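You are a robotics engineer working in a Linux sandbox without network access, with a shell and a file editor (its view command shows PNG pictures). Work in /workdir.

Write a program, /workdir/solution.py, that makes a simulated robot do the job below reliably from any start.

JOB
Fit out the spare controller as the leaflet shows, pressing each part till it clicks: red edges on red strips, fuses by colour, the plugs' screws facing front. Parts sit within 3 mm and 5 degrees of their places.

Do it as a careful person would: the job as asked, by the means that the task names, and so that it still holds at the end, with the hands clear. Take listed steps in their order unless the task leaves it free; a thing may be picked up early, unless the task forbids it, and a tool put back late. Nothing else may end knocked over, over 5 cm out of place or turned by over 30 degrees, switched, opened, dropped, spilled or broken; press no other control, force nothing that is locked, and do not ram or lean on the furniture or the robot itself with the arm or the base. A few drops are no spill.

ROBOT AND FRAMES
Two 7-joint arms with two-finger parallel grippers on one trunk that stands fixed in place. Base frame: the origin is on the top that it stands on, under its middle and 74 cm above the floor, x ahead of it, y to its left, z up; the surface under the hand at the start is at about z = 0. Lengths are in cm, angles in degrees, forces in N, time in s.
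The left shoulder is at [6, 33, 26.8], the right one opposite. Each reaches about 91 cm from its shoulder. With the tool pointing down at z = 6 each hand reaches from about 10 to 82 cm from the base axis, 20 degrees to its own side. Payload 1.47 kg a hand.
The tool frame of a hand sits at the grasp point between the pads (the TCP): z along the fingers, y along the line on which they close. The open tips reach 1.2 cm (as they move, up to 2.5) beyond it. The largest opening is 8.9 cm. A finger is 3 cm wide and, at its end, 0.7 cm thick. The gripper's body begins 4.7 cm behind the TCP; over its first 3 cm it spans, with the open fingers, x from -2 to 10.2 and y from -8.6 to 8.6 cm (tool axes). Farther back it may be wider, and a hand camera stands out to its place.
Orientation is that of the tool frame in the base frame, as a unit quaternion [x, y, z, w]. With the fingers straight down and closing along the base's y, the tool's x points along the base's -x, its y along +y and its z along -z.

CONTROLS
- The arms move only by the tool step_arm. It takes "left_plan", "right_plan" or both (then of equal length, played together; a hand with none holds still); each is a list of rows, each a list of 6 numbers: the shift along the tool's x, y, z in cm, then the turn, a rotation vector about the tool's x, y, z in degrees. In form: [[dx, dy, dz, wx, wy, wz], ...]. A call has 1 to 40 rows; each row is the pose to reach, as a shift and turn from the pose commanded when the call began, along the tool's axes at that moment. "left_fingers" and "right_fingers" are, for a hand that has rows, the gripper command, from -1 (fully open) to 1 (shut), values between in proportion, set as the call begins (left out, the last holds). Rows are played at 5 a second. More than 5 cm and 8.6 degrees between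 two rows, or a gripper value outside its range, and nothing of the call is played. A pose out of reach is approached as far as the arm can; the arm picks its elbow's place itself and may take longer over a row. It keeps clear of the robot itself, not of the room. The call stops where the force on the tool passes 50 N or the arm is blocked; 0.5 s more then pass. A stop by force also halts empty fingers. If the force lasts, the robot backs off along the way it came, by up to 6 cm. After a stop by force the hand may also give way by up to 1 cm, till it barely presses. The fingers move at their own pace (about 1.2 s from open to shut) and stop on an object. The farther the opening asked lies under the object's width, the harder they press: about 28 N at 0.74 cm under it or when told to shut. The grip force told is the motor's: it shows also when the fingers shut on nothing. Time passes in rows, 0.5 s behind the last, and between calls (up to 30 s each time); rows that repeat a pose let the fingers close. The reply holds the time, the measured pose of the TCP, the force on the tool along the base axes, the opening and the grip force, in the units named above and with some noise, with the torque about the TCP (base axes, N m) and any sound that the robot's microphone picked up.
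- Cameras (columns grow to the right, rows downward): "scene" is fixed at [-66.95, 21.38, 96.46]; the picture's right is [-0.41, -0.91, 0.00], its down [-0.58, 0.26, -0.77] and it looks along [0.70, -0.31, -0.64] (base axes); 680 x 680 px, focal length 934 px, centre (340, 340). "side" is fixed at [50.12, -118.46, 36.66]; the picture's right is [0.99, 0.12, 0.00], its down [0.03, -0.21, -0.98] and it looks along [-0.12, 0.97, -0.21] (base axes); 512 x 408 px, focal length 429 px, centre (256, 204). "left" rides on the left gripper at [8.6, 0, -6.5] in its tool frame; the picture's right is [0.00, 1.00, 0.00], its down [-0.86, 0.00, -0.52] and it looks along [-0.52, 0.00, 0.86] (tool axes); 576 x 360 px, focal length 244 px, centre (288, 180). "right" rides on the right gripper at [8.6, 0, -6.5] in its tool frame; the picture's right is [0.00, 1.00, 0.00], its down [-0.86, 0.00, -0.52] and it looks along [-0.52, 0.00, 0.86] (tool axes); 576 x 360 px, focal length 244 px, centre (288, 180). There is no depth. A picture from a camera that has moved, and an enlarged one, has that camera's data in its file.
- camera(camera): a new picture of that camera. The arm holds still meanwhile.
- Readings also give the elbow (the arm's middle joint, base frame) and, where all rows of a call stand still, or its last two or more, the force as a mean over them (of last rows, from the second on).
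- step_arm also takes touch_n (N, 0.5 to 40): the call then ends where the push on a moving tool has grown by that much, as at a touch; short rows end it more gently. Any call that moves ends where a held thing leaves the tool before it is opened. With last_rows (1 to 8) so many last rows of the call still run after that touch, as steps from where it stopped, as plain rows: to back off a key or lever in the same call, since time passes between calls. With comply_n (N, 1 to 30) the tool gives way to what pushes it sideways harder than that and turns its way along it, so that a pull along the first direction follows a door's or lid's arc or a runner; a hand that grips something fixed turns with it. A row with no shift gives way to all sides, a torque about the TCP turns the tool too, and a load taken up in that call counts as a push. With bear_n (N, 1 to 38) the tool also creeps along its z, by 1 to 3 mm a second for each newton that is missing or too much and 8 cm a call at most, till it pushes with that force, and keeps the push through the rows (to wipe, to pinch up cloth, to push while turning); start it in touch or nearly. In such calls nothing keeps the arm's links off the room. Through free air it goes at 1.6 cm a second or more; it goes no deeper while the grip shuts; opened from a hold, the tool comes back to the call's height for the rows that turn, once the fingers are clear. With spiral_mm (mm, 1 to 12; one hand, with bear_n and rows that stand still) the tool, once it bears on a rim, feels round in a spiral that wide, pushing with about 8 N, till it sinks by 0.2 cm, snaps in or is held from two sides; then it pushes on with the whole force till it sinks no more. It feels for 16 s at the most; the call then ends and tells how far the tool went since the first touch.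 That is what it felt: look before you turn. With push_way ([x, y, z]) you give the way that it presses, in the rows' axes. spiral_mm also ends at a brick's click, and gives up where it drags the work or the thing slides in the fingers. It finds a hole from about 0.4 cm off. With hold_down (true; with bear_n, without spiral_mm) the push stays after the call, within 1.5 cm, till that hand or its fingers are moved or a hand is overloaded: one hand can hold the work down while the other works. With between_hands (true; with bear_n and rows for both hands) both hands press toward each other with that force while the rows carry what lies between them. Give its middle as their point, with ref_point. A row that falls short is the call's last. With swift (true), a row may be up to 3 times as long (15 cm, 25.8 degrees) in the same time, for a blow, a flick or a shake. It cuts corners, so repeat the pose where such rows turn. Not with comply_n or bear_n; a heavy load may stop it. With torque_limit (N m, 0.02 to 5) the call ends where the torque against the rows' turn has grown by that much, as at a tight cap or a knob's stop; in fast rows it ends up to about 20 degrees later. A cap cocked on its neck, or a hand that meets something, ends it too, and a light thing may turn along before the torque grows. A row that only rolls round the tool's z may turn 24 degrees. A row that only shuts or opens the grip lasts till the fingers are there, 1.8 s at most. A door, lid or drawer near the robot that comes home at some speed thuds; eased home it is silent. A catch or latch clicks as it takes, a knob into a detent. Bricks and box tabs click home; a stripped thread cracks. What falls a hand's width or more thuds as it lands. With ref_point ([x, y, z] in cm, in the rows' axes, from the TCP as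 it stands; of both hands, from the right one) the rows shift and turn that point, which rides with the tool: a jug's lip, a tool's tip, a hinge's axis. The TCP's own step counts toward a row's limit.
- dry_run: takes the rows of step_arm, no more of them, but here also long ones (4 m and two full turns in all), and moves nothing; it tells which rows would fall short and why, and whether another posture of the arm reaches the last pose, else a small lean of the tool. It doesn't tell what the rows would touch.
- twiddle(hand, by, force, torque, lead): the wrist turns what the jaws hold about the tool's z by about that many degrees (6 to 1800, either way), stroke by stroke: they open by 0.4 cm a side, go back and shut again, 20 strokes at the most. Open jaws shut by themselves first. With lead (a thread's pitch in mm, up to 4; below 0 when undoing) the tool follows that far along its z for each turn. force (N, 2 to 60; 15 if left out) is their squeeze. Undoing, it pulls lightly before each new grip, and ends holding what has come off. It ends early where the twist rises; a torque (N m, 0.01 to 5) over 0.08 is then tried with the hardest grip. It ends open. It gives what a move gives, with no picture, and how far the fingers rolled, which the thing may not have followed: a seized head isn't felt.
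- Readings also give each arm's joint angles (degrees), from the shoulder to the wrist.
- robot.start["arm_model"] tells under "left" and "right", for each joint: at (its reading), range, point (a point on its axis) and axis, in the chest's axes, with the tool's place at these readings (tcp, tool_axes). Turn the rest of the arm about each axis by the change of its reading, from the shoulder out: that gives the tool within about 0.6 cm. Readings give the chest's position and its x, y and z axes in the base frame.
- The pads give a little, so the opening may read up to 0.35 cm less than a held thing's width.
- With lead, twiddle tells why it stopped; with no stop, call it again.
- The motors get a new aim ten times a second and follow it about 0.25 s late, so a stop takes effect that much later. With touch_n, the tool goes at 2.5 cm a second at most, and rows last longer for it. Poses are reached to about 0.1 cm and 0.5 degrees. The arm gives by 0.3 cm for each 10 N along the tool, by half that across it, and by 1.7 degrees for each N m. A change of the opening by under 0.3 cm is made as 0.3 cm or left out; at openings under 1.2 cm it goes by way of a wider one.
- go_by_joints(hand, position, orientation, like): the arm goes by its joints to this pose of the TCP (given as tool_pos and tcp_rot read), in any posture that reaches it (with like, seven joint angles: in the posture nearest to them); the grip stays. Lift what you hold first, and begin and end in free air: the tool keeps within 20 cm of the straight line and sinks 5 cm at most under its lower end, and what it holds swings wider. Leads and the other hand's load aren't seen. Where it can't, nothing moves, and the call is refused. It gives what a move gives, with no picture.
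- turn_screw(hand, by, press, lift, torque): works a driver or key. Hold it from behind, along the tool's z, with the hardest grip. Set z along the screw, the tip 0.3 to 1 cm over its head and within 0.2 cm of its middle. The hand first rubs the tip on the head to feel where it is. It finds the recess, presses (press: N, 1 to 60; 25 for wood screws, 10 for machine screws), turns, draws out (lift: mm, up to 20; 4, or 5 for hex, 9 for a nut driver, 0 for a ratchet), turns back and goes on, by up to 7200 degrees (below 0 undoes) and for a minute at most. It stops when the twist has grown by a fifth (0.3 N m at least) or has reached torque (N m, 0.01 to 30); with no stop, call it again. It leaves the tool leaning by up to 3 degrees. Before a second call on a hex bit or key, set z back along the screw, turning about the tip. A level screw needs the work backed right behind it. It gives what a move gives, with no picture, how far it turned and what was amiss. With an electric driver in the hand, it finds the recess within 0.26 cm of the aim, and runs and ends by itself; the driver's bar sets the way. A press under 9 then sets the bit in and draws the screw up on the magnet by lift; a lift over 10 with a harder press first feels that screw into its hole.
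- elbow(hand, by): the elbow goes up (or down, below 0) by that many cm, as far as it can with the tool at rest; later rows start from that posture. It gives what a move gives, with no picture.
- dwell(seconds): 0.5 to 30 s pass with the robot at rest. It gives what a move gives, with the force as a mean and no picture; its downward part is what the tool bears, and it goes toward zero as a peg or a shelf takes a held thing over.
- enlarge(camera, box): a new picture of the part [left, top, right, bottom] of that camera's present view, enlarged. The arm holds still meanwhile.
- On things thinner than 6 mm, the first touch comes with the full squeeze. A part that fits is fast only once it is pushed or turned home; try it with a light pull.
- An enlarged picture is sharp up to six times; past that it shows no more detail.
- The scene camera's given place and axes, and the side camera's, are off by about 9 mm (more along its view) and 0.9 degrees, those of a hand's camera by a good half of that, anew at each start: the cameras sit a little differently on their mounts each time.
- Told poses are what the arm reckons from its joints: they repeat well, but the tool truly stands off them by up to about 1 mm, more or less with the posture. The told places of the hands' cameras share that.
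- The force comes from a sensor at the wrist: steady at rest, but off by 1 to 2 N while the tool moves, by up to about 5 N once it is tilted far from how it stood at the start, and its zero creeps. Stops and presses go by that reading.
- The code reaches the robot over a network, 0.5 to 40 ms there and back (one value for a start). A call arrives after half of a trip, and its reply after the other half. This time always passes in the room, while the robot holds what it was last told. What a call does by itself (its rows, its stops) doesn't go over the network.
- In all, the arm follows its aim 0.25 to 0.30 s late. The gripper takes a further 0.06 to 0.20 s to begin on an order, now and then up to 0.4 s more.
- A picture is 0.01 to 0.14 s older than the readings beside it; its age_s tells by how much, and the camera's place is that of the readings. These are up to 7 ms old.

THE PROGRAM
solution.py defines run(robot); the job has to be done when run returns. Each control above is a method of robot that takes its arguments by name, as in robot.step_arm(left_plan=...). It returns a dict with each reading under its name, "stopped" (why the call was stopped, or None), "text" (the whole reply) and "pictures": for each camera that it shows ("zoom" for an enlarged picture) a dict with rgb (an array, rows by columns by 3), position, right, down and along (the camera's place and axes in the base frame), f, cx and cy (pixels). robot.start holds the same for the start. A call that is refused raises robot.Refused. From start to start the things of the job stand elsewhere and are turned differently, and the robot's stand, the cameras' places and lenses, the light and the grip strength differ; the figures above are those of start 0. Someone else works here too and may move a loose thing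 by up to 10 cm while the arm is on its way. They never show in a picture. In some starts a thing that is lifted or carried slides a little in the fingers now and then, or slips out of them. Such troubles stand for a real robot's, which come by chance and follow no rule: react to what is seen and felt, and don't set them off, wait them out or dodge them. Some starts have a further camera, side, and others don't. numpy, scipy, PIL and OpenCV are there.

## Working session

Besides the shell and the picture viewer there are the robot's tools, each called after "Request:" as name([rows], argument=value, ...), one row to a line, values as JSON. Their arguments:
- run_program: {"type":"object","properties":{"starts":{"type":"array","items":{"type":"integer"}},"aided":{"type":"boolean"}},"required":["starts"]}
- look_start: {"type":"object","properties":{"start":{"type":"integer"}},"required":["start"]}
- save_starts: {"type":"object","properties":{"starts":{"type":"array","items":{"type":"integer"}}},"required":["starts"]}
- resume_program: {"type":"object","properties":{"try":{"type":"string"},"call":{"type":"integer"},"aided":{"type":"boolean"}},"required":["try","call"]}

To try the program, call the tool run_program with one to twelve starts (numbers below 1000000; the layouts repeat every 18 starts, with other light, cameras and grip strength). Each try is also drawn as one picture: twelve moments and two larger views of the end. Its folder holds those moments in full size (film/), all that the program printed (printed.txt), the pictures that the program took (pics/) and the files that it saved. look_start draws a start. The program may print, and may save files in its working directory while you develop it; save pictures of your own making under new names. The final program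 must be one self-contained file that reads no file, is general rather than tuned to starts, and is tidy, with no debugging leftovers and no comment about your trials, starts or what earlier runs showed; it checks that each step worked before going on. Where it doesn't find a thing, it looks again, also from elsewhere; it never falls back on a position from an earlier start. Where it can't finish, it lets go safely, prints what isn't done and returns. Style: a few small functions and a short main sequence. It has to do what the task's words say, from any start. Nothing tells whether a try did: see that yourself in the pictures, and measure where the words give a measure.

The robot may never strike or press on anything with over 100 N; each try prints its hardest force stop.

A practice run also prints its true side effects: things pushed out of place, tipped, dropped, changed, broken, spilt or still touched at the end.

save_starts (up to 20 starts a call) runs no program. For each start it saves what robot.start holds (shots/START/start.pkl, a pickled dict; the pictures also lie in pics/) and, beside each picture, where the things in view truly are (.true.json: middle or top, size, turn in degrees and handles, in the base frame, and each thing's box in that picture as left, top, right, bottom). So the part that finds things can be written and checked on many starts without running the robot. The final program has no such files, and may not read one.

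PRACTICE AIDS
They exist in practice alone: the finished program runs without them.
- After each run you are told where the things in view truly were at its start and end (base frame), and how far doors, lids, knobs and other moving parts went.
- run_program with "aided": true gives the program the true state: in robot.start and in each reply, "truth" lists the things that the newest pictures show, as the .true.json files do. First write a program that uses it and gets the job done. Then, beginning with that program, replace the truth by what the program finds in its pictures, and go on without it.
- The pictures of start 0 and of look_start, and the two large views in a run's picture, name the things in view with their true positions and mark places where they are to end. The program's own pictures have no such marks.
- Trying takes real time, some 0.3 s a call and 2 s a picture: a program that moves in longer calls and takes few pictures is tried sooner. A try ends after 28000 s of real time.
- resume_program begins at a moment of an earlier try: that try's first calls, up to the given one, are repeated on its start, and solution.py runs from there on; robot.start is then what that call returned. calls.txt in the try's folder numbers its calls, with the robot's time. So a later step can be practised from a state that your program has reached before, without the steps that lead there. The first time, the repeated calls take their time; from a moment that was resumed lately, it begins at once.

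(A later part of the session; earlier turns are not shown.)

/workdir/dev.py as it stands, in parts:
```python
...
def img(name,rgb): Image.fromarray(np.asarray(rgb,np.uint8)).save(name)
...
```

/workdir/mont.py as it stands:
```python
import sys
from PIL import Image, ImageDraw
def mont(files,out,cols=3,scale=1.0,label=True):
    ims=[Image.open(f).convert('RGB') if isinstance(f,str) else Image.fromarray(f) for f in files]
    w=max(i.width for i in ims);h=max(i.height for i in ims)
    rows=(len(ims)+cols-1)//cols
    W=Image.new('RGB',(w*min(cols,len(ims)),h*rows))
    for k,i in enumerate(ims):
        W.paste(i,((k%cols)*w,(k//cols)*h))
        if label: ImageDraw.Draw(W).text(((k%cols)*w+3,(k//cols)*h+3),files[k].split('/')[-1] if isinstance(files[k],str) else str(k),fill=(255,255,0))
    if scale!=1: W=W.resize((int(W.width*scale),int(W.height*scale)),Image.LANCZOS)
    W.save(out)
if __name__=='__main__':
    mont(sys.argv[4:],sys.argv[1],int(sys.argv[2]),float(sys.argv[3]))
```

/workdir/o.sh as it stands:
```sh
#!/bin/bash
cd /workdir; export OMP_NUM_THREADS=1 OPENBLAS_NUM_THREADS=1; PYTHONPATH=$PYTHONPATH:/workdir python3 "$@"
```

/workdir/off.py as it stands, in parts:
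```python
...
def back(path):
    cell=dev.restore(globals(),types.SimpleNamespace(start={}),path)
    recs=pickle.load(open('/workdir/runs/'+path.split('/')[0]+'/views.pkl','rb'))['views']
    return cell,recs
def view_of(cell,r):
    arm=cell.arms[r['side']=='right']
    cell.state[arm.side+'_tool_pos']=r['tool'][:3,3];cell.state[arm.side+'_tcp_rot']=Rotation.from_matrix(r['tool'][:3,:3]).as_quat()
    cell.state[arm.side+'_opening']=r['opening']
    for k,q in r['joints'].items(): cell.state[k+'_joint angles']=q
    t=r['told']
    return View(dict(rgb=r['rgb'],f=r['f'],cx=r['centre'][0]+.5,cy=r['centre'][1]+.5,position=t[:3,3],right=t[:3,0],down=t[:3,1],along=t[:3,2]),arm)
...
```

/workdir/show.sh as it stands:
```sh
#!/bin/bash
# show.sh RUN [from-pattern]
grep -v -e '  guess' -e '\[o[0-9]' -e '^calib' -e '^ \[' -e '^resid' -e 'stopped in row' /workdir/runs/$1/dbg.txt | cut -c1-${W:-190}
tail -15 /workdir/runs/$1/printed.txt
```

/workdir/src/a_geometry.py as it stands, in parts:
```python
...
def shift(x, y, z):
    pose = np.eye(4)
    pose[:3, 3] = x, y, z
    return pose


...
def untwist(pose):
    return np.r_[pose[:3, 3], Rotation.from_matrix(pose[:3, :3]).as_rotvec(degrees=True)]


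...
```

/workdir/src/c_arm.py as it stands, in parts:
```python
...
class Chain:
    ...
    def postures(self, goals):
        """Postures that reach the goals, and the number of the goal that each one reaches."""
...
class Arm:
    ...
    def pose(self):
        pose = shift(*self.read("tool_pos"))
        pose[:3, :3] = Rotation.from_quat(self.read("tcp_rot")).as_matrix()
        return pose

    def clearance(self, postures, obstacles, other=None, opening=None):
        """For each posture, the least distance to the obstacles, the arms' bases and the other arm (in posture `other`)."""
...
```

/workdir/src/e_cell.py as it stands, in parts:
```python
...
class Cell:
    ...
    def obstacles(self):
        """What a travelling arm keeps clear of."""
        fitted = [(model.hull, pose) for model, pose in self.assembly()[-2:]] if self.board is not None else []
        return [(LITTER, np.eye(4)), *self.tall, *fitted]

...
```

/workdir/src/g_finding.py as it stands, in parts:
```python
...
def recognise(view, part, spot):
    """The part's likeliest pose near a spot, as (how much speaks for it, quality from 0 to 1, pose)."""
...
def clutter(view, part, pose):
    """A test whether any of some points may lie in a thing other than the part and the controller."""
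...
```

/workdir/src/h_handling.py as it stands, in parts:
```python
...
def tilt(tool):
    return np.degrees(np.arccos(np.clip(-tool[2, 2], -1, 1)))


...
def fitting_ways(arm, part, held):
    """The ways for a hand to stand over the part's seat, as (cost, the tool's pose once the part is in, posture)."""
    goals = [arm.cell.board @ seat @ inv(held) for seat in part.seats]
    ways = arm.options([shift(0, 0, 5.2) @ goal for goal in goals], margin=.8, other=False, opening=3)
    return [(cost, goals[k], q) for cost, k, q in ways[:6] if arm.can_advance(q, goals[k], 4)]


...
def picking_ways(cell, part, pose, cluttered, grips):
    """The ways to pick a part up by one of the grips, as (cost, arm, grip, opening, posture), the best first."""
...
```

```bash
cd /workdir; ./show.sh 035_start7 | grep -v '^track' | grep -v '  bear' | tail -60; cat truths.py
```

```text
inspect left [31.2 10.8  1. ] relay quality 0.85 t=865
ways ['1.9 r low 1.4', '2.1 r low 1.4', '2.6 l low 1.4', '4.6 l low 1.4']
hover right [ 0.03  0.01 -0.16 -0.07  0.15 -0.14] share 0.67 tilt 1
grasp 2.33 2.27 27.5 [0.4 0.1 0.1]
REFUSED right [ 51.6  -0.4 -11.  136.1 -40.2   1.9 -52. ] [ 32.565  -4.218 -17.126 156.719 -79.13  -24.781  -3.755]
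take 2.33 2.27 [-0.5  1.4 -0.5] [0.1 0.8 0.5] [0. 0. 0. 0. 0. 0.]
lined [ 0.07  0.01  0.98 -0.13 -0.08 -0.15] rim 0.82 seat [ 0.8  -4.    1.38]
   ~ step_arm #613 t=950.6 ['heard: snap']
FITTED relay True t=954
===== red fuse t=954.4 cpu 181
inspect right [ 19.6 -39.5   1. ] red fuse quality 0.94 t=961
ways ['2.5 r loose 1.4', '3.0 l loose 1.4', '3.4 r loose 1.4', '4.0 l loose 0.6']
hover right [-0.   -0.02 -0.   -0.19  0.42  0.34] share 0.87 tilt 36
table at -0.028601077424458055
grasp 1.75 1.7814100835167768 28.5 [0.1 0.2 0.7]
put down [33.  3.  0.] 0 49
inspect left [33.   3.4  1. ] red fuse quality 0.93 t=999
ways ['2.2 r low 1.4', '2.4 r low 1.4', '2.5 l low 1.4', '2.9 l low 1.4']
hover right [ 0.01 -0.09 -0.11 -0.12 -0.59  0.03] share 0.96 tilt 1
table at -0.029215823796276297
grasp 1.8 1.8 28.0 [0.6 0.1 0.3]
TROUBLE red fuse the hands find no way to pass the red fuse t=1016
put down [33.  3.  0.] 0 48
inspect left [33.2  3.5  1. ] red fuse quality 0.90 t=1035
ways ['3.0 l low 1.4', '3.1 r low 1.4', '3.6 r low 1.4', '4.0 l low 1.4']
hover left [-0.01 -0.05  0.01 -0.03  0.18  0.  ] share 0.95 tilt 1
table at 0.00034339588662746223
grasp 1.8 1.8 28.0 [ 0.2  0.9 -0.6]
REFUSED left [ 39.3 -18.8 -13.2 166.1 -26.9  -2.3  65.5] [ 12.07    2.508  -3.139 168.837 -65.979 -47.532  -3.138]
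take 1.88 1.85 [0.9 0.3 0.7] [-0.5  1.3 -0.8] [-0.   0.  -0.2  0.   0.   0. ]
lined [ 0.01 -0.    0.9   0.07 -0.19 -0.02] rim 0.655 seat [ 4.6   -4.     1.435]
   ~ step_arm #715 t=1096.7 ['heard: snap']
FITTED red fuse True t=1106
===== yellow fuse t=1105.5 cpu 195
inspect right [ 20.7 -32.    1. ] yellow fuse quality 0.85 t=1112
ways ['2.0 l top 1.4', '2.0 l top 1.4', '3.0 l top 1.4', '3.0 l top 1.4']
TROUBLE yellow fuse no hand can get at the yellow fuse t=1118
inspect right [ 20.8 -32.    1. ] yellow fuse quality 0.84 t=1122
ways ['2.2 l top 1.4', '2.7 l top 1.4', '3.3 l top 1.4', '3.4 l top 1.4']
TROUBLE yellow fuse no hand can get at the yellow fuse t=1128
inspect right [ 20.8 -32.    1. ] yellow fuse quality 0.90 t=1132
ways ['2.6 l top 1.4', '4.0 l top 1.4', '4.7 l top 1.4', '4.7 l top 1.4']
TROUBLE yellow fuse no hand can get at the yellow fuse t=1138
inspect right [ 20.7 -32.    1. ] yellow fuse quality 0.89 t=1142
ways ['4.0 l top 1.4', '4.1 l top 1.4', '4.6 l top 1.4', '5.3 l top 1.4']
TROUBLE yellow fuse no hand can get at the yellow fuse t=1148
inspect right [ 20.8 -32.    1. ] yellow fuse quality 0.86 t=1153
ways ['4.9 l top 1.4', '5.8 l top 1.4', '5.9 l top 1.4', '6.0 l top 1.4']
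TROUBLE yellow fuse no hand can get at the yellow fuse t=1159
inspect right [ 20.8 -32.    1. ] yellow fuse quality 0.83 t=1163
ways ['4.3 l top 1.4', '5.2 l top 1.4', '5.7 l top 1.4', '6.2 l top 1.4']
TROUBLE yellow fuse no hand can get at the yellow fuse t=1169
red fuse: the hands find no way to pass the red fuse
yellow fuse: no hand can get at the yellow fuse
yellow fuse: no hand can get at the yellow fuse
yellow fuse: no hand can get at the yellow fuse
yellow fuse: no hand can get at the yellow fuse
yellow fuse: no hand can get at the yellow fuse
yellow fuse: no hand can get at the yellow fuse
Stopped: the yellow fuse could not be handled. Not fitted: yellow fuse, 3-pole plug, 4-pole plug, 6-pole plug, fan bridge, fan
import json,glob,numpy as np
TR={}
for s in range(18):
    th={}
    for f in glob.glob(f'/workdir/shots/{s}/pics/*.true.json'):
        for t in json.load(open(f))['things']: th[(t['name'],tuple(t['centre']))]=t
    TR[s]=list(th.values())
```

View /workdir/runs/035_start6/film.png

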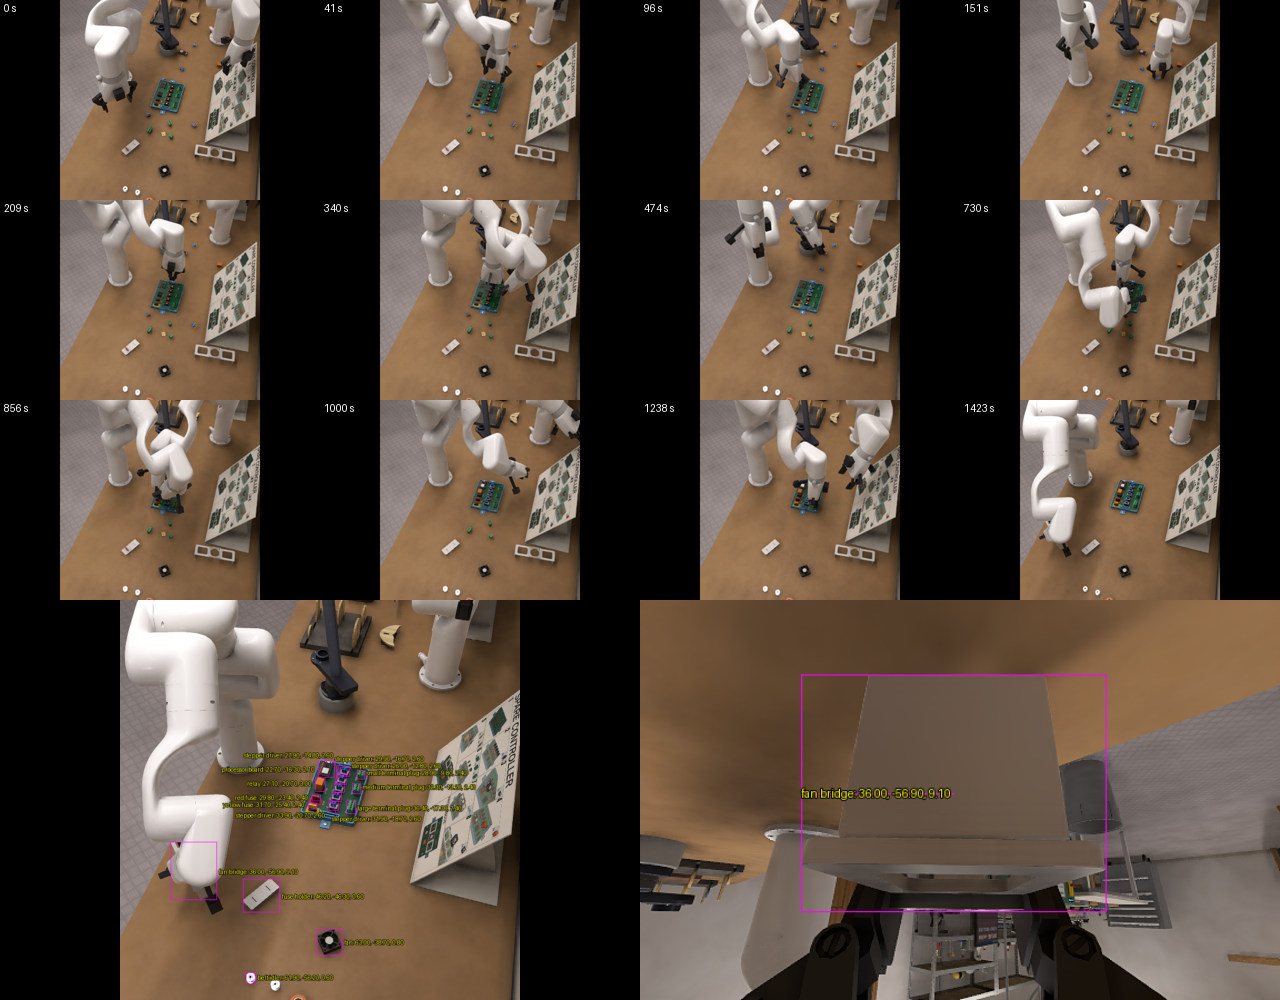

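```bash
cd /workdir; ./show.sh 035_start6 | grep -v '^track' | sed -n '/===== fan bridge/,$p' | head -50; cat rec.py; cat ck.py
```

```text
===== fan bridge t=1254.9 cpu 227
inspect right [ 67.6 -16.8   1. ] fan bridge quality 0.82 t=1262
ways ['2.6 r loose 1.4', '2.8 r loose 1.4', '2.9 r loose 1.4', '2.9 r loose 1.4']
hover right [ 0.   -0.01  0.01 -0.19 -0.08  0.06] share 0.79 tilt 36
grasp 4.76 4.821884536382221 27.7 [ 1.2  0.2 -0.4]
put down [ 30. -45.   0.] 9 23
put down [ 24. -42.   0.] 9 23
put down [ 24. -39.   0.] 9 23
put down [ 27. -42.   0.] 9 23
put down [ 27. -45.   0.] 9 23
put down [ 30. -48.   0.] 9 23
put down [ 33. -45.   0.] 9 23
put down [ 33. -48.   0.] 9 23
put down [ 33. -51.   0.] 9 23
put down [ 30. -51.   0.] 9 24
put down [ 33. -54.   0.] 9 23
put down [ 36. -57.   0.] 9 23
TROUBLE fan bridge there is no place to put the fan bridge down t=1309
put down [ 30. -45.   0.] 10 24
put down [ 24. -42.   0.] 9 23
put down [ 24. -39.   0.] 8 24
put down [ 27. -42.   0.] 9 22
put down [ 27. -45.   0.] 6 24
put down [ 30. -48.   0.] 9 22
put down [ 33. -45.   0.] 10 23
put down [ 33. -48.   0.] 10 23
put down [ 33. -51.   0.] 10 23
put down [ 30. -51.   0.] 10 23
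put down [ 33. -54.   0.] 9 24
put down [ 36. -57.   0.] 9 22
TROUBLE fan bridge there is no place to put the fan bridge down t=1325
put down [ 30. -45.   0.] 9 22
put down [ 24. -42.   0.] 9 22
put down [ 24. -39.   0.] 9 22
put down [ 27. -42.   0.] 9 23
put down [ 27. -45.   0.] 9 23
put down [ 30. -48.   0.] 9 22
put down [ 33. -45.   0.] 9 22
put down [ 33. -48.   0.] 6 24
put down [ 33. -51.   0.] 9 23
put down [ 30. -51.   0.] 9 22
put down [ 33. -54.   0.] 10 23
put down [ 36. -57.   0.] 10 23
TROUBLE fan bridge there is no place to put the fan bridge down t=1341
put down [ 30. -45.   0.] 6 24
put down [ 24. -42.   0.] 9 22
put down [ 24. -39.   0.] 9 23
put down [ 27. -42.   0.] 9 22
put down [ 27. -45.   0.] 6 24
put down [ 30. -48.   0.] 6 24
# offline: re-run recognition on the saved inspections
from off import *
import sys
from multiprocessing import Pool
names={'stepper driver':0,'processor board':5,'relay':6,'red fuse':7,'yellow fuse':8,'small terminal plug':9,'medium terminal plug':10,'large terminal plug':11,'fan bridge':12,'fan':13}
RUNS={int(d.split('start')[1]):d.split('/')[-1] for d in glob.glob('/workdir/runs/03[34]_start*')}
def inspections(s):
    dev.views.clear()
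    cell,recs=back(RUNS[s]+'/ck00')
    out=[]
    for k,r in enumerate(recs):
        if r['tag']=='wide':
            z=recs[k+1] if k+1<len(recs) and recs[k+1]['tag']=='part' else None
            out.append((r['true'],cell.parts[names[r['true']['name']]],r,z))
    return cell,out
import pickle,glob,sys
for f in sorted(glob.glob('/workdir/runs/%s/ck*.pkl'%sys.argv[1])):
    d=pickle.load(open(f,'rb'));print(f.split('/')[-1][:-4],d.get('ncalls'),'t=%.0f'%d['time'],end='; ')
```

```bash
cd /workdir; python3 ck.py 035_start7; cat > t.py <<'E'
from off import *
cell,recs=back('035_start7/ck08')
part=cell.parts[8]
ws=[k for k,r in enumerate(recs) if r['tag']=='wide' and r.get('part')=='yellow fuse']
w,z=recs[ws[0]],recs[ws[0]+1]
dev.P=lambda *a:None
v=view_of(cell,z);_,q,pose=recognise(v,part,z['spot']);wide=view_of(cell,w)
cl=clutter(wide,part,pose)
print(untwist(pose),untwist(cell.board))
ways=picking_ways(cell,part,pose,cl,[g for g in part.top+part.low if tilt(pose@g.tool)<33])
L,R=cell.arms
for c,a,g,o,q in ways:
    now, shapes = R.joints, ((-48, 128, 100), (-42, 100, 120), (-35, 60, 80))
    spots = np.array([(bearing, lean, 0, elbow, 0, wrist, np.clip(now[6], -90, 90)) for lean, elbow, wrist in shapes for bearing in (-15, -45, 15, 40, -80, -120)])
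    print(a.side,round(c,1),q.round(),a.clearance([q],cell.obstacles(),False,o),R.clearance(spots,cell.obstacles(),q).round(1))
for g in part.top:
    goals = [cell.board @ seat @ g.tool for seat in part.seats]
    qq,i=R.chain.postures([shift(0,0,5.2)@x for x in goals])
    print(len(qq),R.clearance(qq,cell.obstacles(),False,3).round(1), [round(w[0],1) for w in fitting_ways(R,part,inv(g.tool))])
print(qq.round())
dev.img('v/a.png',np.hstack([w['rgb'],z['rgb']]))
E
./o.sh t.py
```

```text
ck00 103 t=115; ck00hover 205 t=285; ck01 226 t=323; ck01hover 296 t=431; ck02 311 t=458; ck02hover 357 t=526; ck03 370 t=562; ck03hover 445 t=679; ck04 454 t=698; ck04hover 502 t=768; ck05 510 t=786; ck05hover 538 t=828; ck06 550 t=850; ck06hover 596 t=922; ck07 615 t=954; ck07hover 712 t=1089; ck08 720 t=1106; [  20.641  -32.085    0.507    0.211    0.13  -112.925] [ 18.47   -2.981  -0.009  -0.047   0.013 -90.218]
left 2.0 [ 54.  54.  41.  67. -34.  71. -20.] [3.047] [ 0.3 -1.  -2.4 -3.1 -3.3 -5.3  1.6 -1.   1.2 -1.  -3.3 -3.5  1.6 -1.   1.2 -1.  -3.3 -2.6]
left 2.0 [ 59.  51.  31.  68. -25.  68. 157.] [3.047] [ 0.3 -1.  -2.3 -3.3 -3.3 -6.   1.3 -1.   1.2 -1.  -3.3 -4.2  1.3 -1.   1.2 -1.  -3.3 -2.6]
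left 3.0 [ 54.  54.  41.  67. -34.  72. -20.] [3.047] [-0.1 -1.  -2.8 -3.5 -3.3 -5.5  1.6 -1.   1.2 -1.  -3.3 -3.8  1.6 -1.   1.2 -1.  -3.3 -2.6]
left 3.0 [ 59.  50.  31.  67. -25.  69. 157.] [3.047] [-0.1 -1.  -2.6 -3.7 -3.3 -6.2  1.5 -1.   1.2 -1.  -3.3 -4.5  1.5 -1.   1.2 -1.  -3.3 -2.6]
left 3.9 [ 54.  54.  41.  67. -34.  71.  70.] [3.039] [ 0.3 -0.8 -2.4 -3.  -2.1 -5.3  1.4 -0.8  1.1 -1.  -2.1 -3.5  1.4 -0.8  1.1 -1.  -2.1 -2.3]
18 [3.2 3.2 3.2 3.2 3.2 3.2 3.2 3.2 3.2 3.2 3.2 3.2 3.2 3.2 3.2 3.2 3.2 3.2] [np.float64(1.2), np.float64(1.2), np.float64(1.2), np.float64(1.6), np.float64(1.8), np.float64(1.9)]
18 [3.2 3.2 3.2 3.2 3.2 3.2 3.2 3.2 3.2 3.2 3.2 3.2 3.2 3.2 3.2 3.2 3.2 3.2] [np.float64(1.2), np.float64(1.2), np.float64(1.2), np.float64(1.6), np.float64(1.8), np.float64(1.9)]
18 [3.7 3.7 3.7 3.7 3.7 3.7 3.7 3.7 3.7 3.7 3.7 3.7 3.7 3.7 3.7 3.7 3.7 3.7] [np.float64(1.2), np.float64(1.2), np.float64(1.2), np.float64(1.5), np.float64(1.8), np.float64(1.8)]
18 [3.7 3.7 3.7 3.7 3.7 3.7 3.7 3.7 3.7 3.7 3.7 3.7 3.7 3.7 3.7 3.7 3.7 3.7] [np.float64(1.2), np.float64(1.2), np.float64(1.2), np.float64(1.5), np.float64(1.8), np.float64(1.8)]
18 [3.1 3.1 3.1 3.1 3.1 3.1 3.1 3.1 3.1 3.1 3.1 3.1 3.1 3.1 3.1 3.1 3.1 3.1] [np.float64(1.2), np.float64(1.3), np.float64(1.3), np.float64(1.8), np.float64(2.0), np.float64(2.4)]
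18 [3.1 3.1 3.1 3.1 3.1 3.1 3.1 3.1 3.1 3.1 3.1 3.1 3.1 3.1 3.1 3.1 3.1 3.1] [np.float64(1.2), np.float64(1.3), np.float64(1.3), np.float64(1.8), np.float64(2.0), np.float64(2.4)]
[[  70.  -36.   -0.  171.    0.   45.   70.]
 [  63.  -36.    8.  171.    6.   45.   65.]
 [  30.  -47.   47.  169.   41.   56.   40.]
 [ -20.  -21.   76.  145. -150.  -44. -147.]
 [ -21.   21.  104.  145.  150.  -44.  -74.]
 [  76.  -36.   -8.  171.   -6.   45.   74.]
 [ 110.  -47.  -47.  169.  -41.   55.  100.]
 [ 157.  -18.  -76.  145.  154.  -43.  -78.]
 [ 158.   25. -104.  146. -145.  -46. -153.]
 [  70.  -36.   -0.  171.    0.   45. -110.]
 [  63.  -36.    8.  171.    6.   45. -115.]
 [  30.  -48.   47.  169.   41.   56. -140.]
 [ -19.  -21.   76.  145. -150.  -44.   33.]
 [ -21.   21.  104.  145.  150.  -44.  106.]
 [  76.  -36.   -8.  171.   -6.   45. -106.]
 [ 110.  -48.  -47.  169.  -41.   56.  -80.]
 [ 157.  -18.  -76.  145.  154.  -43.  102.]
 [ 157.   30. -104.  147. -140.  -49.   22.]]
```

```bash
cd /workdir; ./show.sh 035_start13 | grep -v '^track' | sed -n '/===== processor/,$p' | cut -c1-150 | head -130
```

```text
===== processor board t=526.8 cpu 90
inspect right [ 38.2 -56.9   1. ] fan quality 0.83 t=535
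inspect left [42.  21.9  1. ] processor board quality 0.86 t=544
ways ['1.6 l top 1.4', '1.6 l top 1.4', '2.3 r top 1.4', '2.4 r top 1.4']
hover left [-0.03  0.05 -0.01 -0.01 -0.05  0.09] share 0.70 tilt 0
grasp 5.08 5.05 27.7 [0.1 0.3 0.5]
lined [-0.01  0.    0.78  0.33  0.16 -0.24] rim 0.59 seat [-5.4  -4.    1.46]
  bear 5 {} [-5.36 -4.    2.04] [ 0.1 -0.1  3.8] t=584
  bear 15 {} [-5.37 -3.98  1.91] [ 0.   2.4 15. ] t=586
  bear 20 {} [-5.35 -3.99  1.72] [-1.1  1.5 19.6] t=588
   ~ step_arm #409 t=589.4 ['heard: snap']
  bear 24 {} [-5.33 -3.99  1.34] [ 0.6 -1.  19.1] t=589
  bear 24 {} [-5.33 -3.99  1.33] [-1.3  0.  23.9] t=591
  bear 2 {} [-5.33 -4.    1.34] [ 1.7 -1.7  2. ] t=593
FITTED processor board True t=597
===== relay t=596.7 cpu 104
inspect left [25.8 -1.9  1. ] relay quality 0.87 t=602
ways ['2.9 r loose 1.4', '3.0 l loose 1.4', '3.2 l loose 1.4', '3.2 r loose 1.4']
hover right [ 0.01  0.01 -0.06  0.3  -0.25 -0.57] share 0.81 tilt 0
grasp 3.19 3.195986287899089 27.1 [ 0.4 -0.3  0.1]
put down [24.  6.  0.] 0 49
TROUBLE relay the relay slipped out of the fingers t=645
inspect right [ 34.6 -66.    1. ] relay quality 0.29 t=658
inspect right [ 34.8 -65.8   1. ] relay quality 0.29 t=662
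inspect right [ 35.2 -72.8   1. ] relay quality 0.22 t=666
inspect right [ 35.4 -72.8   1. ] relay quality 0.31 t=671
inspect right [ 34.7 -79.6   1. ] relay quality 0.11 t=675
inspect right [ 34.7 -79.9   1. ] relay quality 0.25 t=679
inspect right [23.6  5.9  1. ] relay quality 0.93 t=698
ways ['1.2 l top 1.4', '2.1 r top 1.4', '2.3 r top 1.4', '2.5 l top 1.4']
hover left [ 0.01 -0.04 -0.01 -1.15 -0.2  -0.1 ] share 0.73 tilt 0
grasp 2.29 2.27 27.7 [0.  0.1 0.6]
lined [ 0.02  0.01  1.03  0.22  0.05 -0.09] rim 0.82 seat [ 0.8  -4.    1.38]
  bear 5 {} [ 0.78 -3.97  2.11] [ 0.  -0.6  3.3] t=734
  bear 15 {} [ 0.76 -4.03  1.91] [-0.2  0.9 14.1] t=736
  bear 20 {} [ 0.76 -4.01  1.82] [-0.7 -0.7 17.9] t=738
   ~ step_arm #513 t=740.1 ['heard: snap']
  bear 24 {} [ 0.79 -4.04  1.43] [-0.4  1.4 23.9] t=740
  bear 24 {} [ 0.81 -4.05  1.43] [-0.5  0.9 23.9] t=742
  bear 2 {} [ 0.79 -4.05  1.42] [ 0.7 -2.4  1.6] t=744
FITTED relay True t=747
===== red fuse t=747.0 cpu 145
inspect right [ 24.1 -54.8   1. ] red fuse quality 0.95 t=754
ways ['2.8 r low 1.4', '3.3 r low 1.4']
hover right [ 0.01  0.06 -0.02 -0.2  -0.58 -0.05] share 0.90 tilt 1
table at 0.01800316338720087
grasp 1.81 1.8 27.5 [ 0.4 -0.3  0.2]
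take 1.89 1.85 [-0.2 -0.6  0.2] [ 1.  -2.3  1.6] [0. 0. 0. 0. 0. 0.]
lined [ 0.01 -0.01  0.82  0.04 -0.1  -0.3 ] rim 0.655 seat [ 4.6   -4.     1.435]
  bear 5 {} [ 4.62 -3.97  2.07] [-0.3  0.6  4.8] t=812
  bear 15 {} [ 4.61 -3.92  1.85] [-0.6  1.9 15. ] t=814
   ~ step_arm #564 t=815.8 ['heard: snap']
  bear 20 {} [ 4.63 -3.95  1.49] [-1.2  2.2 19.5] t=816
  bear 20 {} [ 4.64 -3.97  1.48] [-0.5  0.6 19.6] t=818
  bear 2 {} [ 4.6  -3.97  1.48] [ 0.9 -2.2  1.3] t=820
FITTED red fuse True t=823
===== yellow fuse t=822.7 cpu 154
inspect right [ 32.7 -42.8   1. ] yellow fuse quality 0.87 t=833
ways ['2.6 r top 1.4', '2.8 r top 1.4', '3.8 r top 1.4', '4.0 r top 1.4']
hover right [ 0.06  0.01 -0.01  0.05  0.09  0.14] share 0.68 tilt 0
grasp 1.89 1.85 28.2 [ 0.2 -0.1 -0.2]
lined [ 0.01  0.    0.81 -0.01 -0.09 -0.11] rim 0.655 seat [ 7.4   -4.     1.435]
  bear 5 {} [ 7.39 -3.94  2.03] [ 1.7 -0.6  5.3] t=869
  bear 15 {} [ 7.38 -3.99  1.78] [ 0.9  0.3 12.3] t=871
   ~ step_arm #603 t=872.8 ['heard: snap']
  bear 20 {} [ 7.38 -3.99  1.45] [ 1.3  0.9 16.4] t=873
  bear 20 {} [ 7.39 -3.98  1.45] [ 0.4 -0.1 19.7] t=875
  bear 2 {} [ 7.39 -3.98  1.45] [ 4.6  0.  -1.1] t=877
FITTED yellow fuse True t=880
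===== 3-pole plug t=880.1 cpu 162
inspect right [ 43.  -23.9   1. ] 6-pole plug quality 0.87 t=888
inspect left [ 20.2 -27.1   1. ] 4-pole plug quality 0.86 t=904
inspect right [ 23.1 -32.4   1. ] 3-pole plug quality 0.85 t=917
ways ['1.8 l top 1.4', '2.1 l top 1.4', '2.8 l top 1.4', '3.1 l top 1.4']
hover left [-0.05 -0.08 -0.01 -0.31 -0.1  -0.03] share 0.75 tilt 1
grasp 1.51 1.524 27.8 [-0.3  0.4  0.4]
lined [ 0.01 -0.01  0.97  0.15 -0.1   0.1 ] rim 0.78 seat [-5.6   5.    1.32]
  bear 5 {} [-5.59  5.03  1.45] [-1.1  2.5  5.3] t=964
  bear 15 {} [-5.59  5.04  1.44] [-1.5  2.  16.1] t=966
  bear 20 {} [-5.6   5.05  1.43] [-0.4  0.7 19.8] t=968
   ~ step_arm #657 t=969.6 ['heard: snap']
  bear 24 {} [-5.57  5.04  1.33] [-1.5  1.  23.4] t=970
  bear 24 {} [-5.57  5.04  1.33] [-0.6  0.7 23.9] t=972
  bear 2 {} [-5.57  5.05  1.33] [ 0.5 -1.9  1.7] t=974
FITTED 3-pole plug True t=976
===== 4-pole plug t=976.3 cpu 191
inspect right [ 43.  -23.9   1. ] 6-pole plug quality 0.85 t=984
inspect left [ 19.9 -27.1   1. ] 4-pole plug quality 0.87 t=997
ways ['1.4 l top 1.4', '1.4 l top 1.4', '2.4 l top 1.4', '2.4 l top 1.4']
TROUBLE 4-pole plug no hand can get at the 4-pole plug t=1012
inspect right [ 43.1 -23.9   1. ] 6-pole plug quality 0.86 t=1018
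inspect left [ 19.9 -27.2   1. ] 4-pole plug quality 0.78 t=1032
ways ['1.1 l top 1.4', '2.1 l top 1.4', '3.1 l top 1.4', '3.9 l top 1.4']
TROUBLE 4-pole plug no hand can get at the 4-pole plug t=1050
inspect right [ 43.  -23.9   1. ] 6-pole plug quality 0.88 t=1056
inspect left [ 19.9 -27.1   1. ] 4-pole plug quality 0.85 t=1070
ways ['1.8 l top 1.4', '2.8 l top 1.4', '4.0 l top 1.4', '4.1 l top 1.4']
TROUBLE 4-pole plug no hand can get at the 4-pole plug t=1085
inspect right [ 43.  -23.8   1. ] 6-pole plug quality 0.83 t=1091
inspect left [ 19.9 -27.1   1. ] 4-pole plug quality 0.78 t=1106
ways ['1.0 l top 1.4', '2.8 l top 1.4', '2.8 l top 1.4', '3.3 l top 1.4']
hover left [-0.01 -0.01 -0.02 -0.06 -0.01  0.22] share 0.75 tilt 1
grasp 2.04 2.032 27.8 [-0.4  0.2  0.8]
lined [-0.04 -0.    1.07 -0.12 -0.05  0.05] rim 0.78 seat [-0.8   5.    1.32]
  bear 5 {} [-0.8   4.99  1.44] [-2.3  2.9  6.6] t=1160
  bear 15 {} [-0.8   4.99  1.42] [-0.7  1.2 13.8] t=1162
  bear 20 {} [-0.79  5.    1.42] [-0.5  0.  19.3] t=1164
   ~ step_arm #778 t=1165.7 ['heard: snap']
  bear 24 {} [-0.79  5.01  1.34] [ 0.  -1.2 21.4] t=1166
  bear 24 {} [-0.8   5.01  1.34] [-1.1  0.6 25.2] t=1168
  bear 2 {} [-0.8   5.01  1.34] [-0.7 -0.3  3.3] t=1170
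FITTED 4-pole plug True t=1172
===== 6-pole plug t=1172.5 cpu 241
inspect right [ 43.  -23.8   1. ] 6-pole plug quality 0.85 t=1180
ways ['1.2 l top 1.4', '1.5 r top 1.4', '2.2 l top 1.4', '2.3 l top 1.4']
hover left [-0.05 -0.07 -0.02 -0.22 -0.01  0.2 ] share 0.67 tilt 1
grasp 3.04 3.048 28.7 [-0.6  0.2  0.7]
lined [ 0.03 -0.01  1.   -0.01 -0.   -0.12] rim 0.78 seat [5.   5.   1.32]
  bear 5 {} [5.01 4.99 1.48] [-1.3  2.8  5.5] t=1221
  bear 15 {} [5.02 5.   1.47] [-1.   1.1 14.5] t=1223
   ~ step_arm #818 t=1224.6 ['heard: snap']
  bear 20 {} [5.   5.   1.36] [-0.3  0.5 19.3] t=1225
  bear 20 {} [5.   5.01 1.36] [-1.   1.3 21. ] t=1227
  bear 2 {} [4.99 5.01 1.36] [ 1.2 -2.4  1.3] t=1229
FITTED 6-pole plug True t=1232
===== fan bridge t=1231.5 cpu 253
inspect left [ 23.6 -12.8   1. ] fan bridge quality 0.13 t=1237
inspect left [ 23.6 -12.8   1. ] fan bridge quality 0.02 t=1241
inspect right [ 42.2 -38.7   1. ] fan bridge quality 0.80 t=1249
ways ['0.6 r top 1.4', '1.6 r top 1.4']
```

```bash
cd /workdir; ./show.sh 035_start13 | grep -v '^track' | sed -n '/===== fan bridge/,$p' | cut -c1-250 | tail -32; grep -n 'left the tool' -B3 -A3 runs/035_start13/dbg.txt | cut -c1-260 | head -40; sed -n '875,880p' runs/035_start13/calls.txt | cut -c1-300; ls runs/035_start13 | grep -v -e '^o[0-9]' -e '^ck'
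```

```text
ways ['0.6 r top 1.4', '1.6 r top 1.4']
hover right [ 0.03  0.05 -0.   -0.14 -0.   -0.03] share 0.85 tilt 1
grasp 4.77 4.82 27.1 [ 0.6 -0.1  0.2]
lined [-0.05 -0.03  1.19 -0.05  0.21 -0.18] rim 0.9 seat [0.  0.8 1.3]
  bear 5 {} [-0.01  0.8   1.39] [-0.5 -0.8  3.3] t=1288
  bear 15 {} [-0.01  0.81  1.35] [ 0.  -2.  15.3] t=1290
  bear 20 {} [-0.01  0.8   1.34] [ 1.4 -1.1 18.1] t=1292
  bear 24 {} [0.01 0.81 1.34] [ 0.2  0.4 24. ] t=1294
  bear 2 {} [0.01 0.74 1.35] [3.2 0.4 2.5] t=1296
  bear 15 {} [0.15 0.77 7.47] [-0.4 -1.1 13.2] t=1307
   ~ step_arm #875 t=1309.2 ['heard: snap']
  bear 25 {} [0.11 0.87 7.3 ] [-4.6 -4.3 33.7] t=1309
  bear 25 {} [0.12 0.83 7.02] [ 1.4 -3.3 27.4] t=1312
FITTED fan bridge True t=1313
===== fan t=1312.7 cpu 269
inspect right [ 38.2 -56.9   1. ] fan quality 0.85 t=1322
ways ['0.7 r top 1.4', '1.8 r top 1.4', '1.9 r top 1.4', '2.3 r top 1.4']
hover right [-0.02  0.03 -0.02 -0.28  0.2   0.05] share 0.76 tilt 0
grasp 3.99 3.99 28.1 [0.9 0.3 0.5]
lined [ 0.03 -0.03  0.68 -0.23 -0.05 -0.09] rim 0.5 seat [-0.   0.8  5.1]
  bear 5 {} [0.02 0.79 5.11] [-0.1  0.4  2.9] t=1362
  bear 15 {} [0.   0.79 5.1 ] [-2.6 -1.1 17.8] t=1364
  bear 20 {} [-0.    0.78  5.08] [ 1.1 -0.9 20.2] t=1366
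   ~ step_arm #914 t=1368.2 ['heard: snap']
  bear 24 {} [0.04 0.76 4.96] [ 0.9  0.6 21.5] t=1368
  bear 24 {} [0.04 0.76 4.96] [ 0.1  0.  24. ] t=1370
  bear 2 {} [0.04 0.77 4.96] [ 1.3  2.5 -0.2] t=1372
FITTED fan True t=1375
relay: the relay slipped out of the fingers
4-pole plug: no hand can get at the 4-pole plug
4-pole plug: no hand can get at the 4-pole plug
4-pole plug: no hand can get at the 4-pole plug
393-hover right [ 0.01  0.01 -0.06  0.3  -0.25 -0.57] share 0.81 tilt 0
394-grasp 3.19 3.195986287899089 27.1 [ 0.4 -0.3  0.1]
395-put down [24.  6.  0.] 0 49
396:   ~ step_arm #435 t=644.8 ['stopped in row 4 (right hand): the held thing left the tool; the commanded pose is now the measured ']
397-TROUBLE relay the relay slipped out of the fingers t=645
398-  guess relay [ 36.3 -65.6   0.9 -53.  -89.6  89.9] share 0.25 alike 1.28 of 6.17
399-  guess relay [  33.4  -64.8    0.9  -31.5  108.9 -108.7] share 0.18 alike 1.27 of 6.28
--
1347-   ~ step_arm #875 t=1309.2 ['heard: snap']
1348-  bear 25 {} [0.11 0.87 7.3 ] [-4.6 -4.3 33.7] t=1309
1349-  bear 25 {} [0.12 0.83 7.02] [ 1.4 -3.3 27.4] t=1312
1350:   ~ step_arm #877 t=1312.7 ['stopped in row 3 (right hand): the held thing left the tool; the commanded pose is now the measured ']
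1351-FITTED fan bridge True t=1313
1352-===== fan t=1312.7 cpu 269
1353-  guess fan [ 38.2 -56.9  -0.   -0.    0.   -3.8] share 0.85 alike 6.37 of 16.89
875 1309.2 s step_arm
876 1311.7 s step_arm
877 1312.7 s step_arm
878 1314.8 s go_by_joints
879 1316.1 s go_by_joints
880 1317.7 s step_arm
calls.txt
dbg.txt
field.npy
film
film.png
pics
printed.txt
solution.py
views.pkl
```

```bash
cd /workdir; cat > t.py <<'E'
from off import *
cell,recs=back('035_start13/ck13')
t=[r for r in recs if r['truth']]
print(len(recs),len(t))
for r in t:
    tr=r['truth'];tr=tr['things'] if isinstance(tr,dict) else tr
    for x in tr:
        if x['name'] in('processor board',) and r is t[-1] or x['name']=='processor board' and r['tag']=='hover': print(r['tag'],r.get('part'),x)
print(untwist(cell.board))
E
./o.sh t.py | cut -c1-330
```

```text
141 141
hover stepper driver 1 {'name': 'processor board', 'centre': [42.0, 22.3, 0.7], 'size': [5.1, 2.9, 1.3], 'yaw': 110.0, 'tilt': 0, 'foot_top_z': [0.0, 1.3]}
hover stepper driver 2 {'name': 'processor board', 'centre': [42.0, 22.3, 0.7], 'size': [5.1, 2.9, 1.3], 'yaw': 110.0, 'tilt': 0, 'foot_top_z': [0.0, 1.3]}
hover stepper driver 3 {'name': 'processor board', 'centre': [42.0, 22.3, 0.7], 'size': [5.1, 2.9, 1.3], 'yaw': 110.0, 'tilt': 0, 'foot_top_z': [0.0, 1.3]}
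hover stepper driver 4 {'name': 'processor board', 'centre': [42.0, 22.3, 0.7], 'size': [5.1, 2.9, 1.3], 'yaw': 110.0, 'tilt': 0, 'foot_top_z': [0.0, 1.3]}
hover stepper driver 5 {'name': 'processor board', 'centre': [42.0, 22.3, 0.7], 'size': [5.1, 2.9, 1.3], 'yaw': 110.0, 'tilt': 0, 'foot_top_z': [0.0, 1.3]}
hover processor board {'name': 'processor board', 'centre': [42.0, 22.3, 0.7], 'size': [5.1, 2.9, 1.3], 'yaw': 110.0, 'tilt': 0, 'foot_top_z': [0.0, 1.3]}
hover relay {'name': 'processor board', 'centre': [24.5, -7.6, 2.3], 'size': [5.1, 2.9, 1.3], 'yaw': -90.0, 'tilt': 4, 'foot_top_z': [1.4, 3.1]}
hover relay {'name': 'processor board', 'centre': [24.5, -7.6, 2.3], 'size': [5.1, 2.9, 1.3], 'yaw': -90.0, 'tilt': 4, 'foot_top_z': [1.4, 3.1]}
hover red fuse {'name': 'processor board', 'centre': [24.5, -7.6, 2.3], 'size': [5.1, 2.9, 1.3], 'yaw': -90.0, 'tilt': 4, 'foot_top_z': [1.4, 3.1]}
hover yellow fuse {'name': 'processor board', 'centre': [24.5, -7.6, 2.3], 'size': [5.1, 2.9, 1.3], 'yaw': -90.0, 'tilt': 4, 'foot_top_z': [1.4, 3.1]}
hover 3-pole plug {'name': 'processor board', 'centre': [24.5, -7.6, 2.3], 'size': [5.1, 2.9, 1.3], 'yaw': -90.0, 'tilt': 4, 'foot_top_z': [1.4, 3.1]}
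hover 4-pole plug {'name': 'processor board', 'centre': [24.5, -7.6, 2.3], 'size': [5.1, 2.9, 1.3], 'yaw': -90.0, 'tilt': 4, 'foot_top_z': [1.4, 3.1]}
hover 6-pole plug {'name': 'processor board', 'centre': [24.5, -7.6, 2.3], 'size': [5.1, 2.9, 1.3], 'yaw': -90.0, 'tilt': 4, 'foot_top_z': [1.4, 3.1]}
hover fan bridge {'name': 'processor board', 'centre': [24.5, -7.6, 2.3], 'size': [5.1, 2.9, 1.3], 'yaw': -90.0, 'tilt': 4, 'foot_top_z': [1.4, 3.1]}
hover fan {'name': 'processor board', 'centre': [24.5, -7.6, 2.3], 'size': [5.1, 2.9, 1.3], 'yaw': -90.0, 'tilt': 4, 'foot_top_z': [1.4, 3.1]}
[ 28.466 -13.09   -0.02   -0.155   0.11  -90.139]
```

```bash
cd /workdir; python3 ck.py 035_start13; echo; grep -n -e '^=====' -e '\[o0' runs/035_start13/dbg.txt | sed -n '/processor/,/red fuse/p'; cat mont.py; sed -n '/===== processor/,/===== relay/p' runs/035_start13/dbg.txt | grep ^track
```

```text
ck00 91 t=100; ck00hover 132 t=161; ck01 140 t=177; ck01hover 190 t=249; ck02 198 t=265; ck02hover 249 t=338; ck03 259 t=358; ck03hover 302 t=419; ck04 310 t=436; ck04hover 358 t=506; ck05 370 t=527; ck05hover 401 t=574; ck06 413 t=597; ck06hover 508 t=728; ck07 517 t=747; ck07hover 560 t=806; ck08 568 t=823; ck08hover 596 t=860; ck09 607 t=880; ck09hover 652 t=958; ck10 661 t=976; ck10hover 769 t=1149; ck11 782 t=1172; ck11hover 811 t=1211; ck12 822 t=1232; ck12hover 858 t=1277; ck13 877 t=1313; ck13hover 906 t=1352; 
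321:===== processor board t=526.8 cpu 90
360:   [o021]
362:   [o022]
364:   [o023]
374:===== relay t=596.7 cpu 104
521:   [o024]
523:   [o025]
525:   [o026]
535:===== red fuse t=747.0 cpu 145
import sys
from PIL import Image, ImageDraw
def mont(files,out,cols=3,scale=1.0,label=True):
    ims=[Image.open(f).convert('RGB') if isinstance(f,str) else Image.fromarray(f) for f in files]
    w=max(i.width for i in ims);h=max(i.height for i in ims)
    rows=(len(ims)+cols-1)//cols
    W=Image.new('RGB',(w*min(cols,len(ims)),h*rows))
    for k,i in enumerate(ims):
        W.paste(i,((k%cols)*w,(k//cols)*h))
        if label: ImageDraw.Draw(W).text(((k%cols)*w+3,(k//cols)*h+3),files[k].split('/')[-1] if isinstance(files[k],str) else str(k),fill=(255,255,0))
    if scale!=1: W=W.resize((int(W.width*scale),int(W.height*scale)),Image.LANCZOS)
    W.save(out)
if __name__=='__main__':
    mont(sys.argv[4:],sys.argv[1],int(sys.argv[2]),float(sys.argv[3]))
track [[0.06, -0.08, 0.09, -0.39, 2.69, -0.29], [0.0, -0.0, 0.0, -0.0, 0.0, -0.0]] [0.65]
track [[-0.0, -0.02, -0.07, 0.84, -3.42, 0.05], [0.03, 0.02, 0.02, -0.03, 0.05, 0.01], [-0.04, 0.01, -0.01, 0.02, -0.01, -0.03]] [0.675 0.789 0.656 0.864]
track [[0.02, -0.01, -0.01, 0.12, 0.22, 0.18], [0.03, 0.01, 0.02, -0.02, 0.0, -0.0], [-0.04, 0.0, -0.02, 0.02, -0.01, -0.01]] [0.513 0.751 0.604 0.867]
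```

```bash
cd /workdir; python3 mont.py v/a.png 2 1 runs/035_start13/o023_track_0.png runs/035_start13/o023_track_1.png runs/035_start13/o026_track_0.png runs/035_start13/o026_track_1.png
```

```text
(no output)
```

View /workdir/v/a.png

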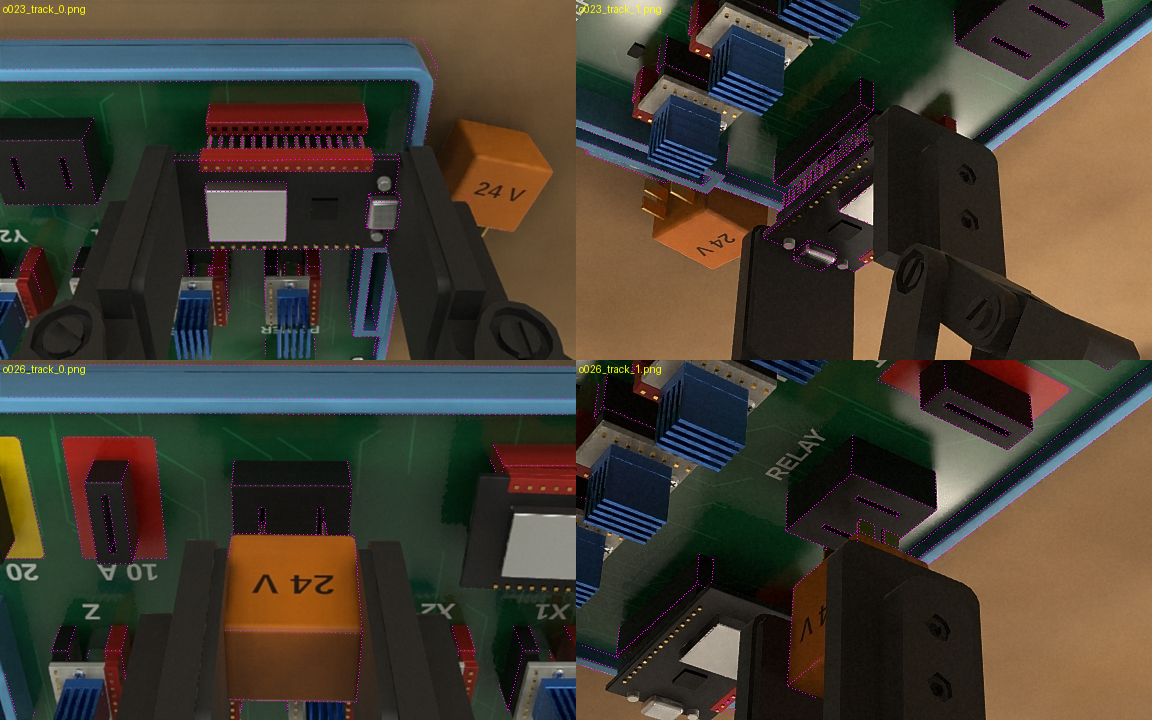

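```bash
cd /workdir; cat > t.py <<'E'
from off import *
cell,recs=back('035_start13/ck13')
ims=[r['rgb'] for r in recs if r.get('part')=='fan bridge' and r['tag'] in('part','hover')][-2:]
import glob
fs=sorted(glob.glob('runs/035_start13/o0*'))[-4:]
mont(ims+fs,'v/a.png',2,1)
E
./o.sh t.py
```

```text
(no output)
```

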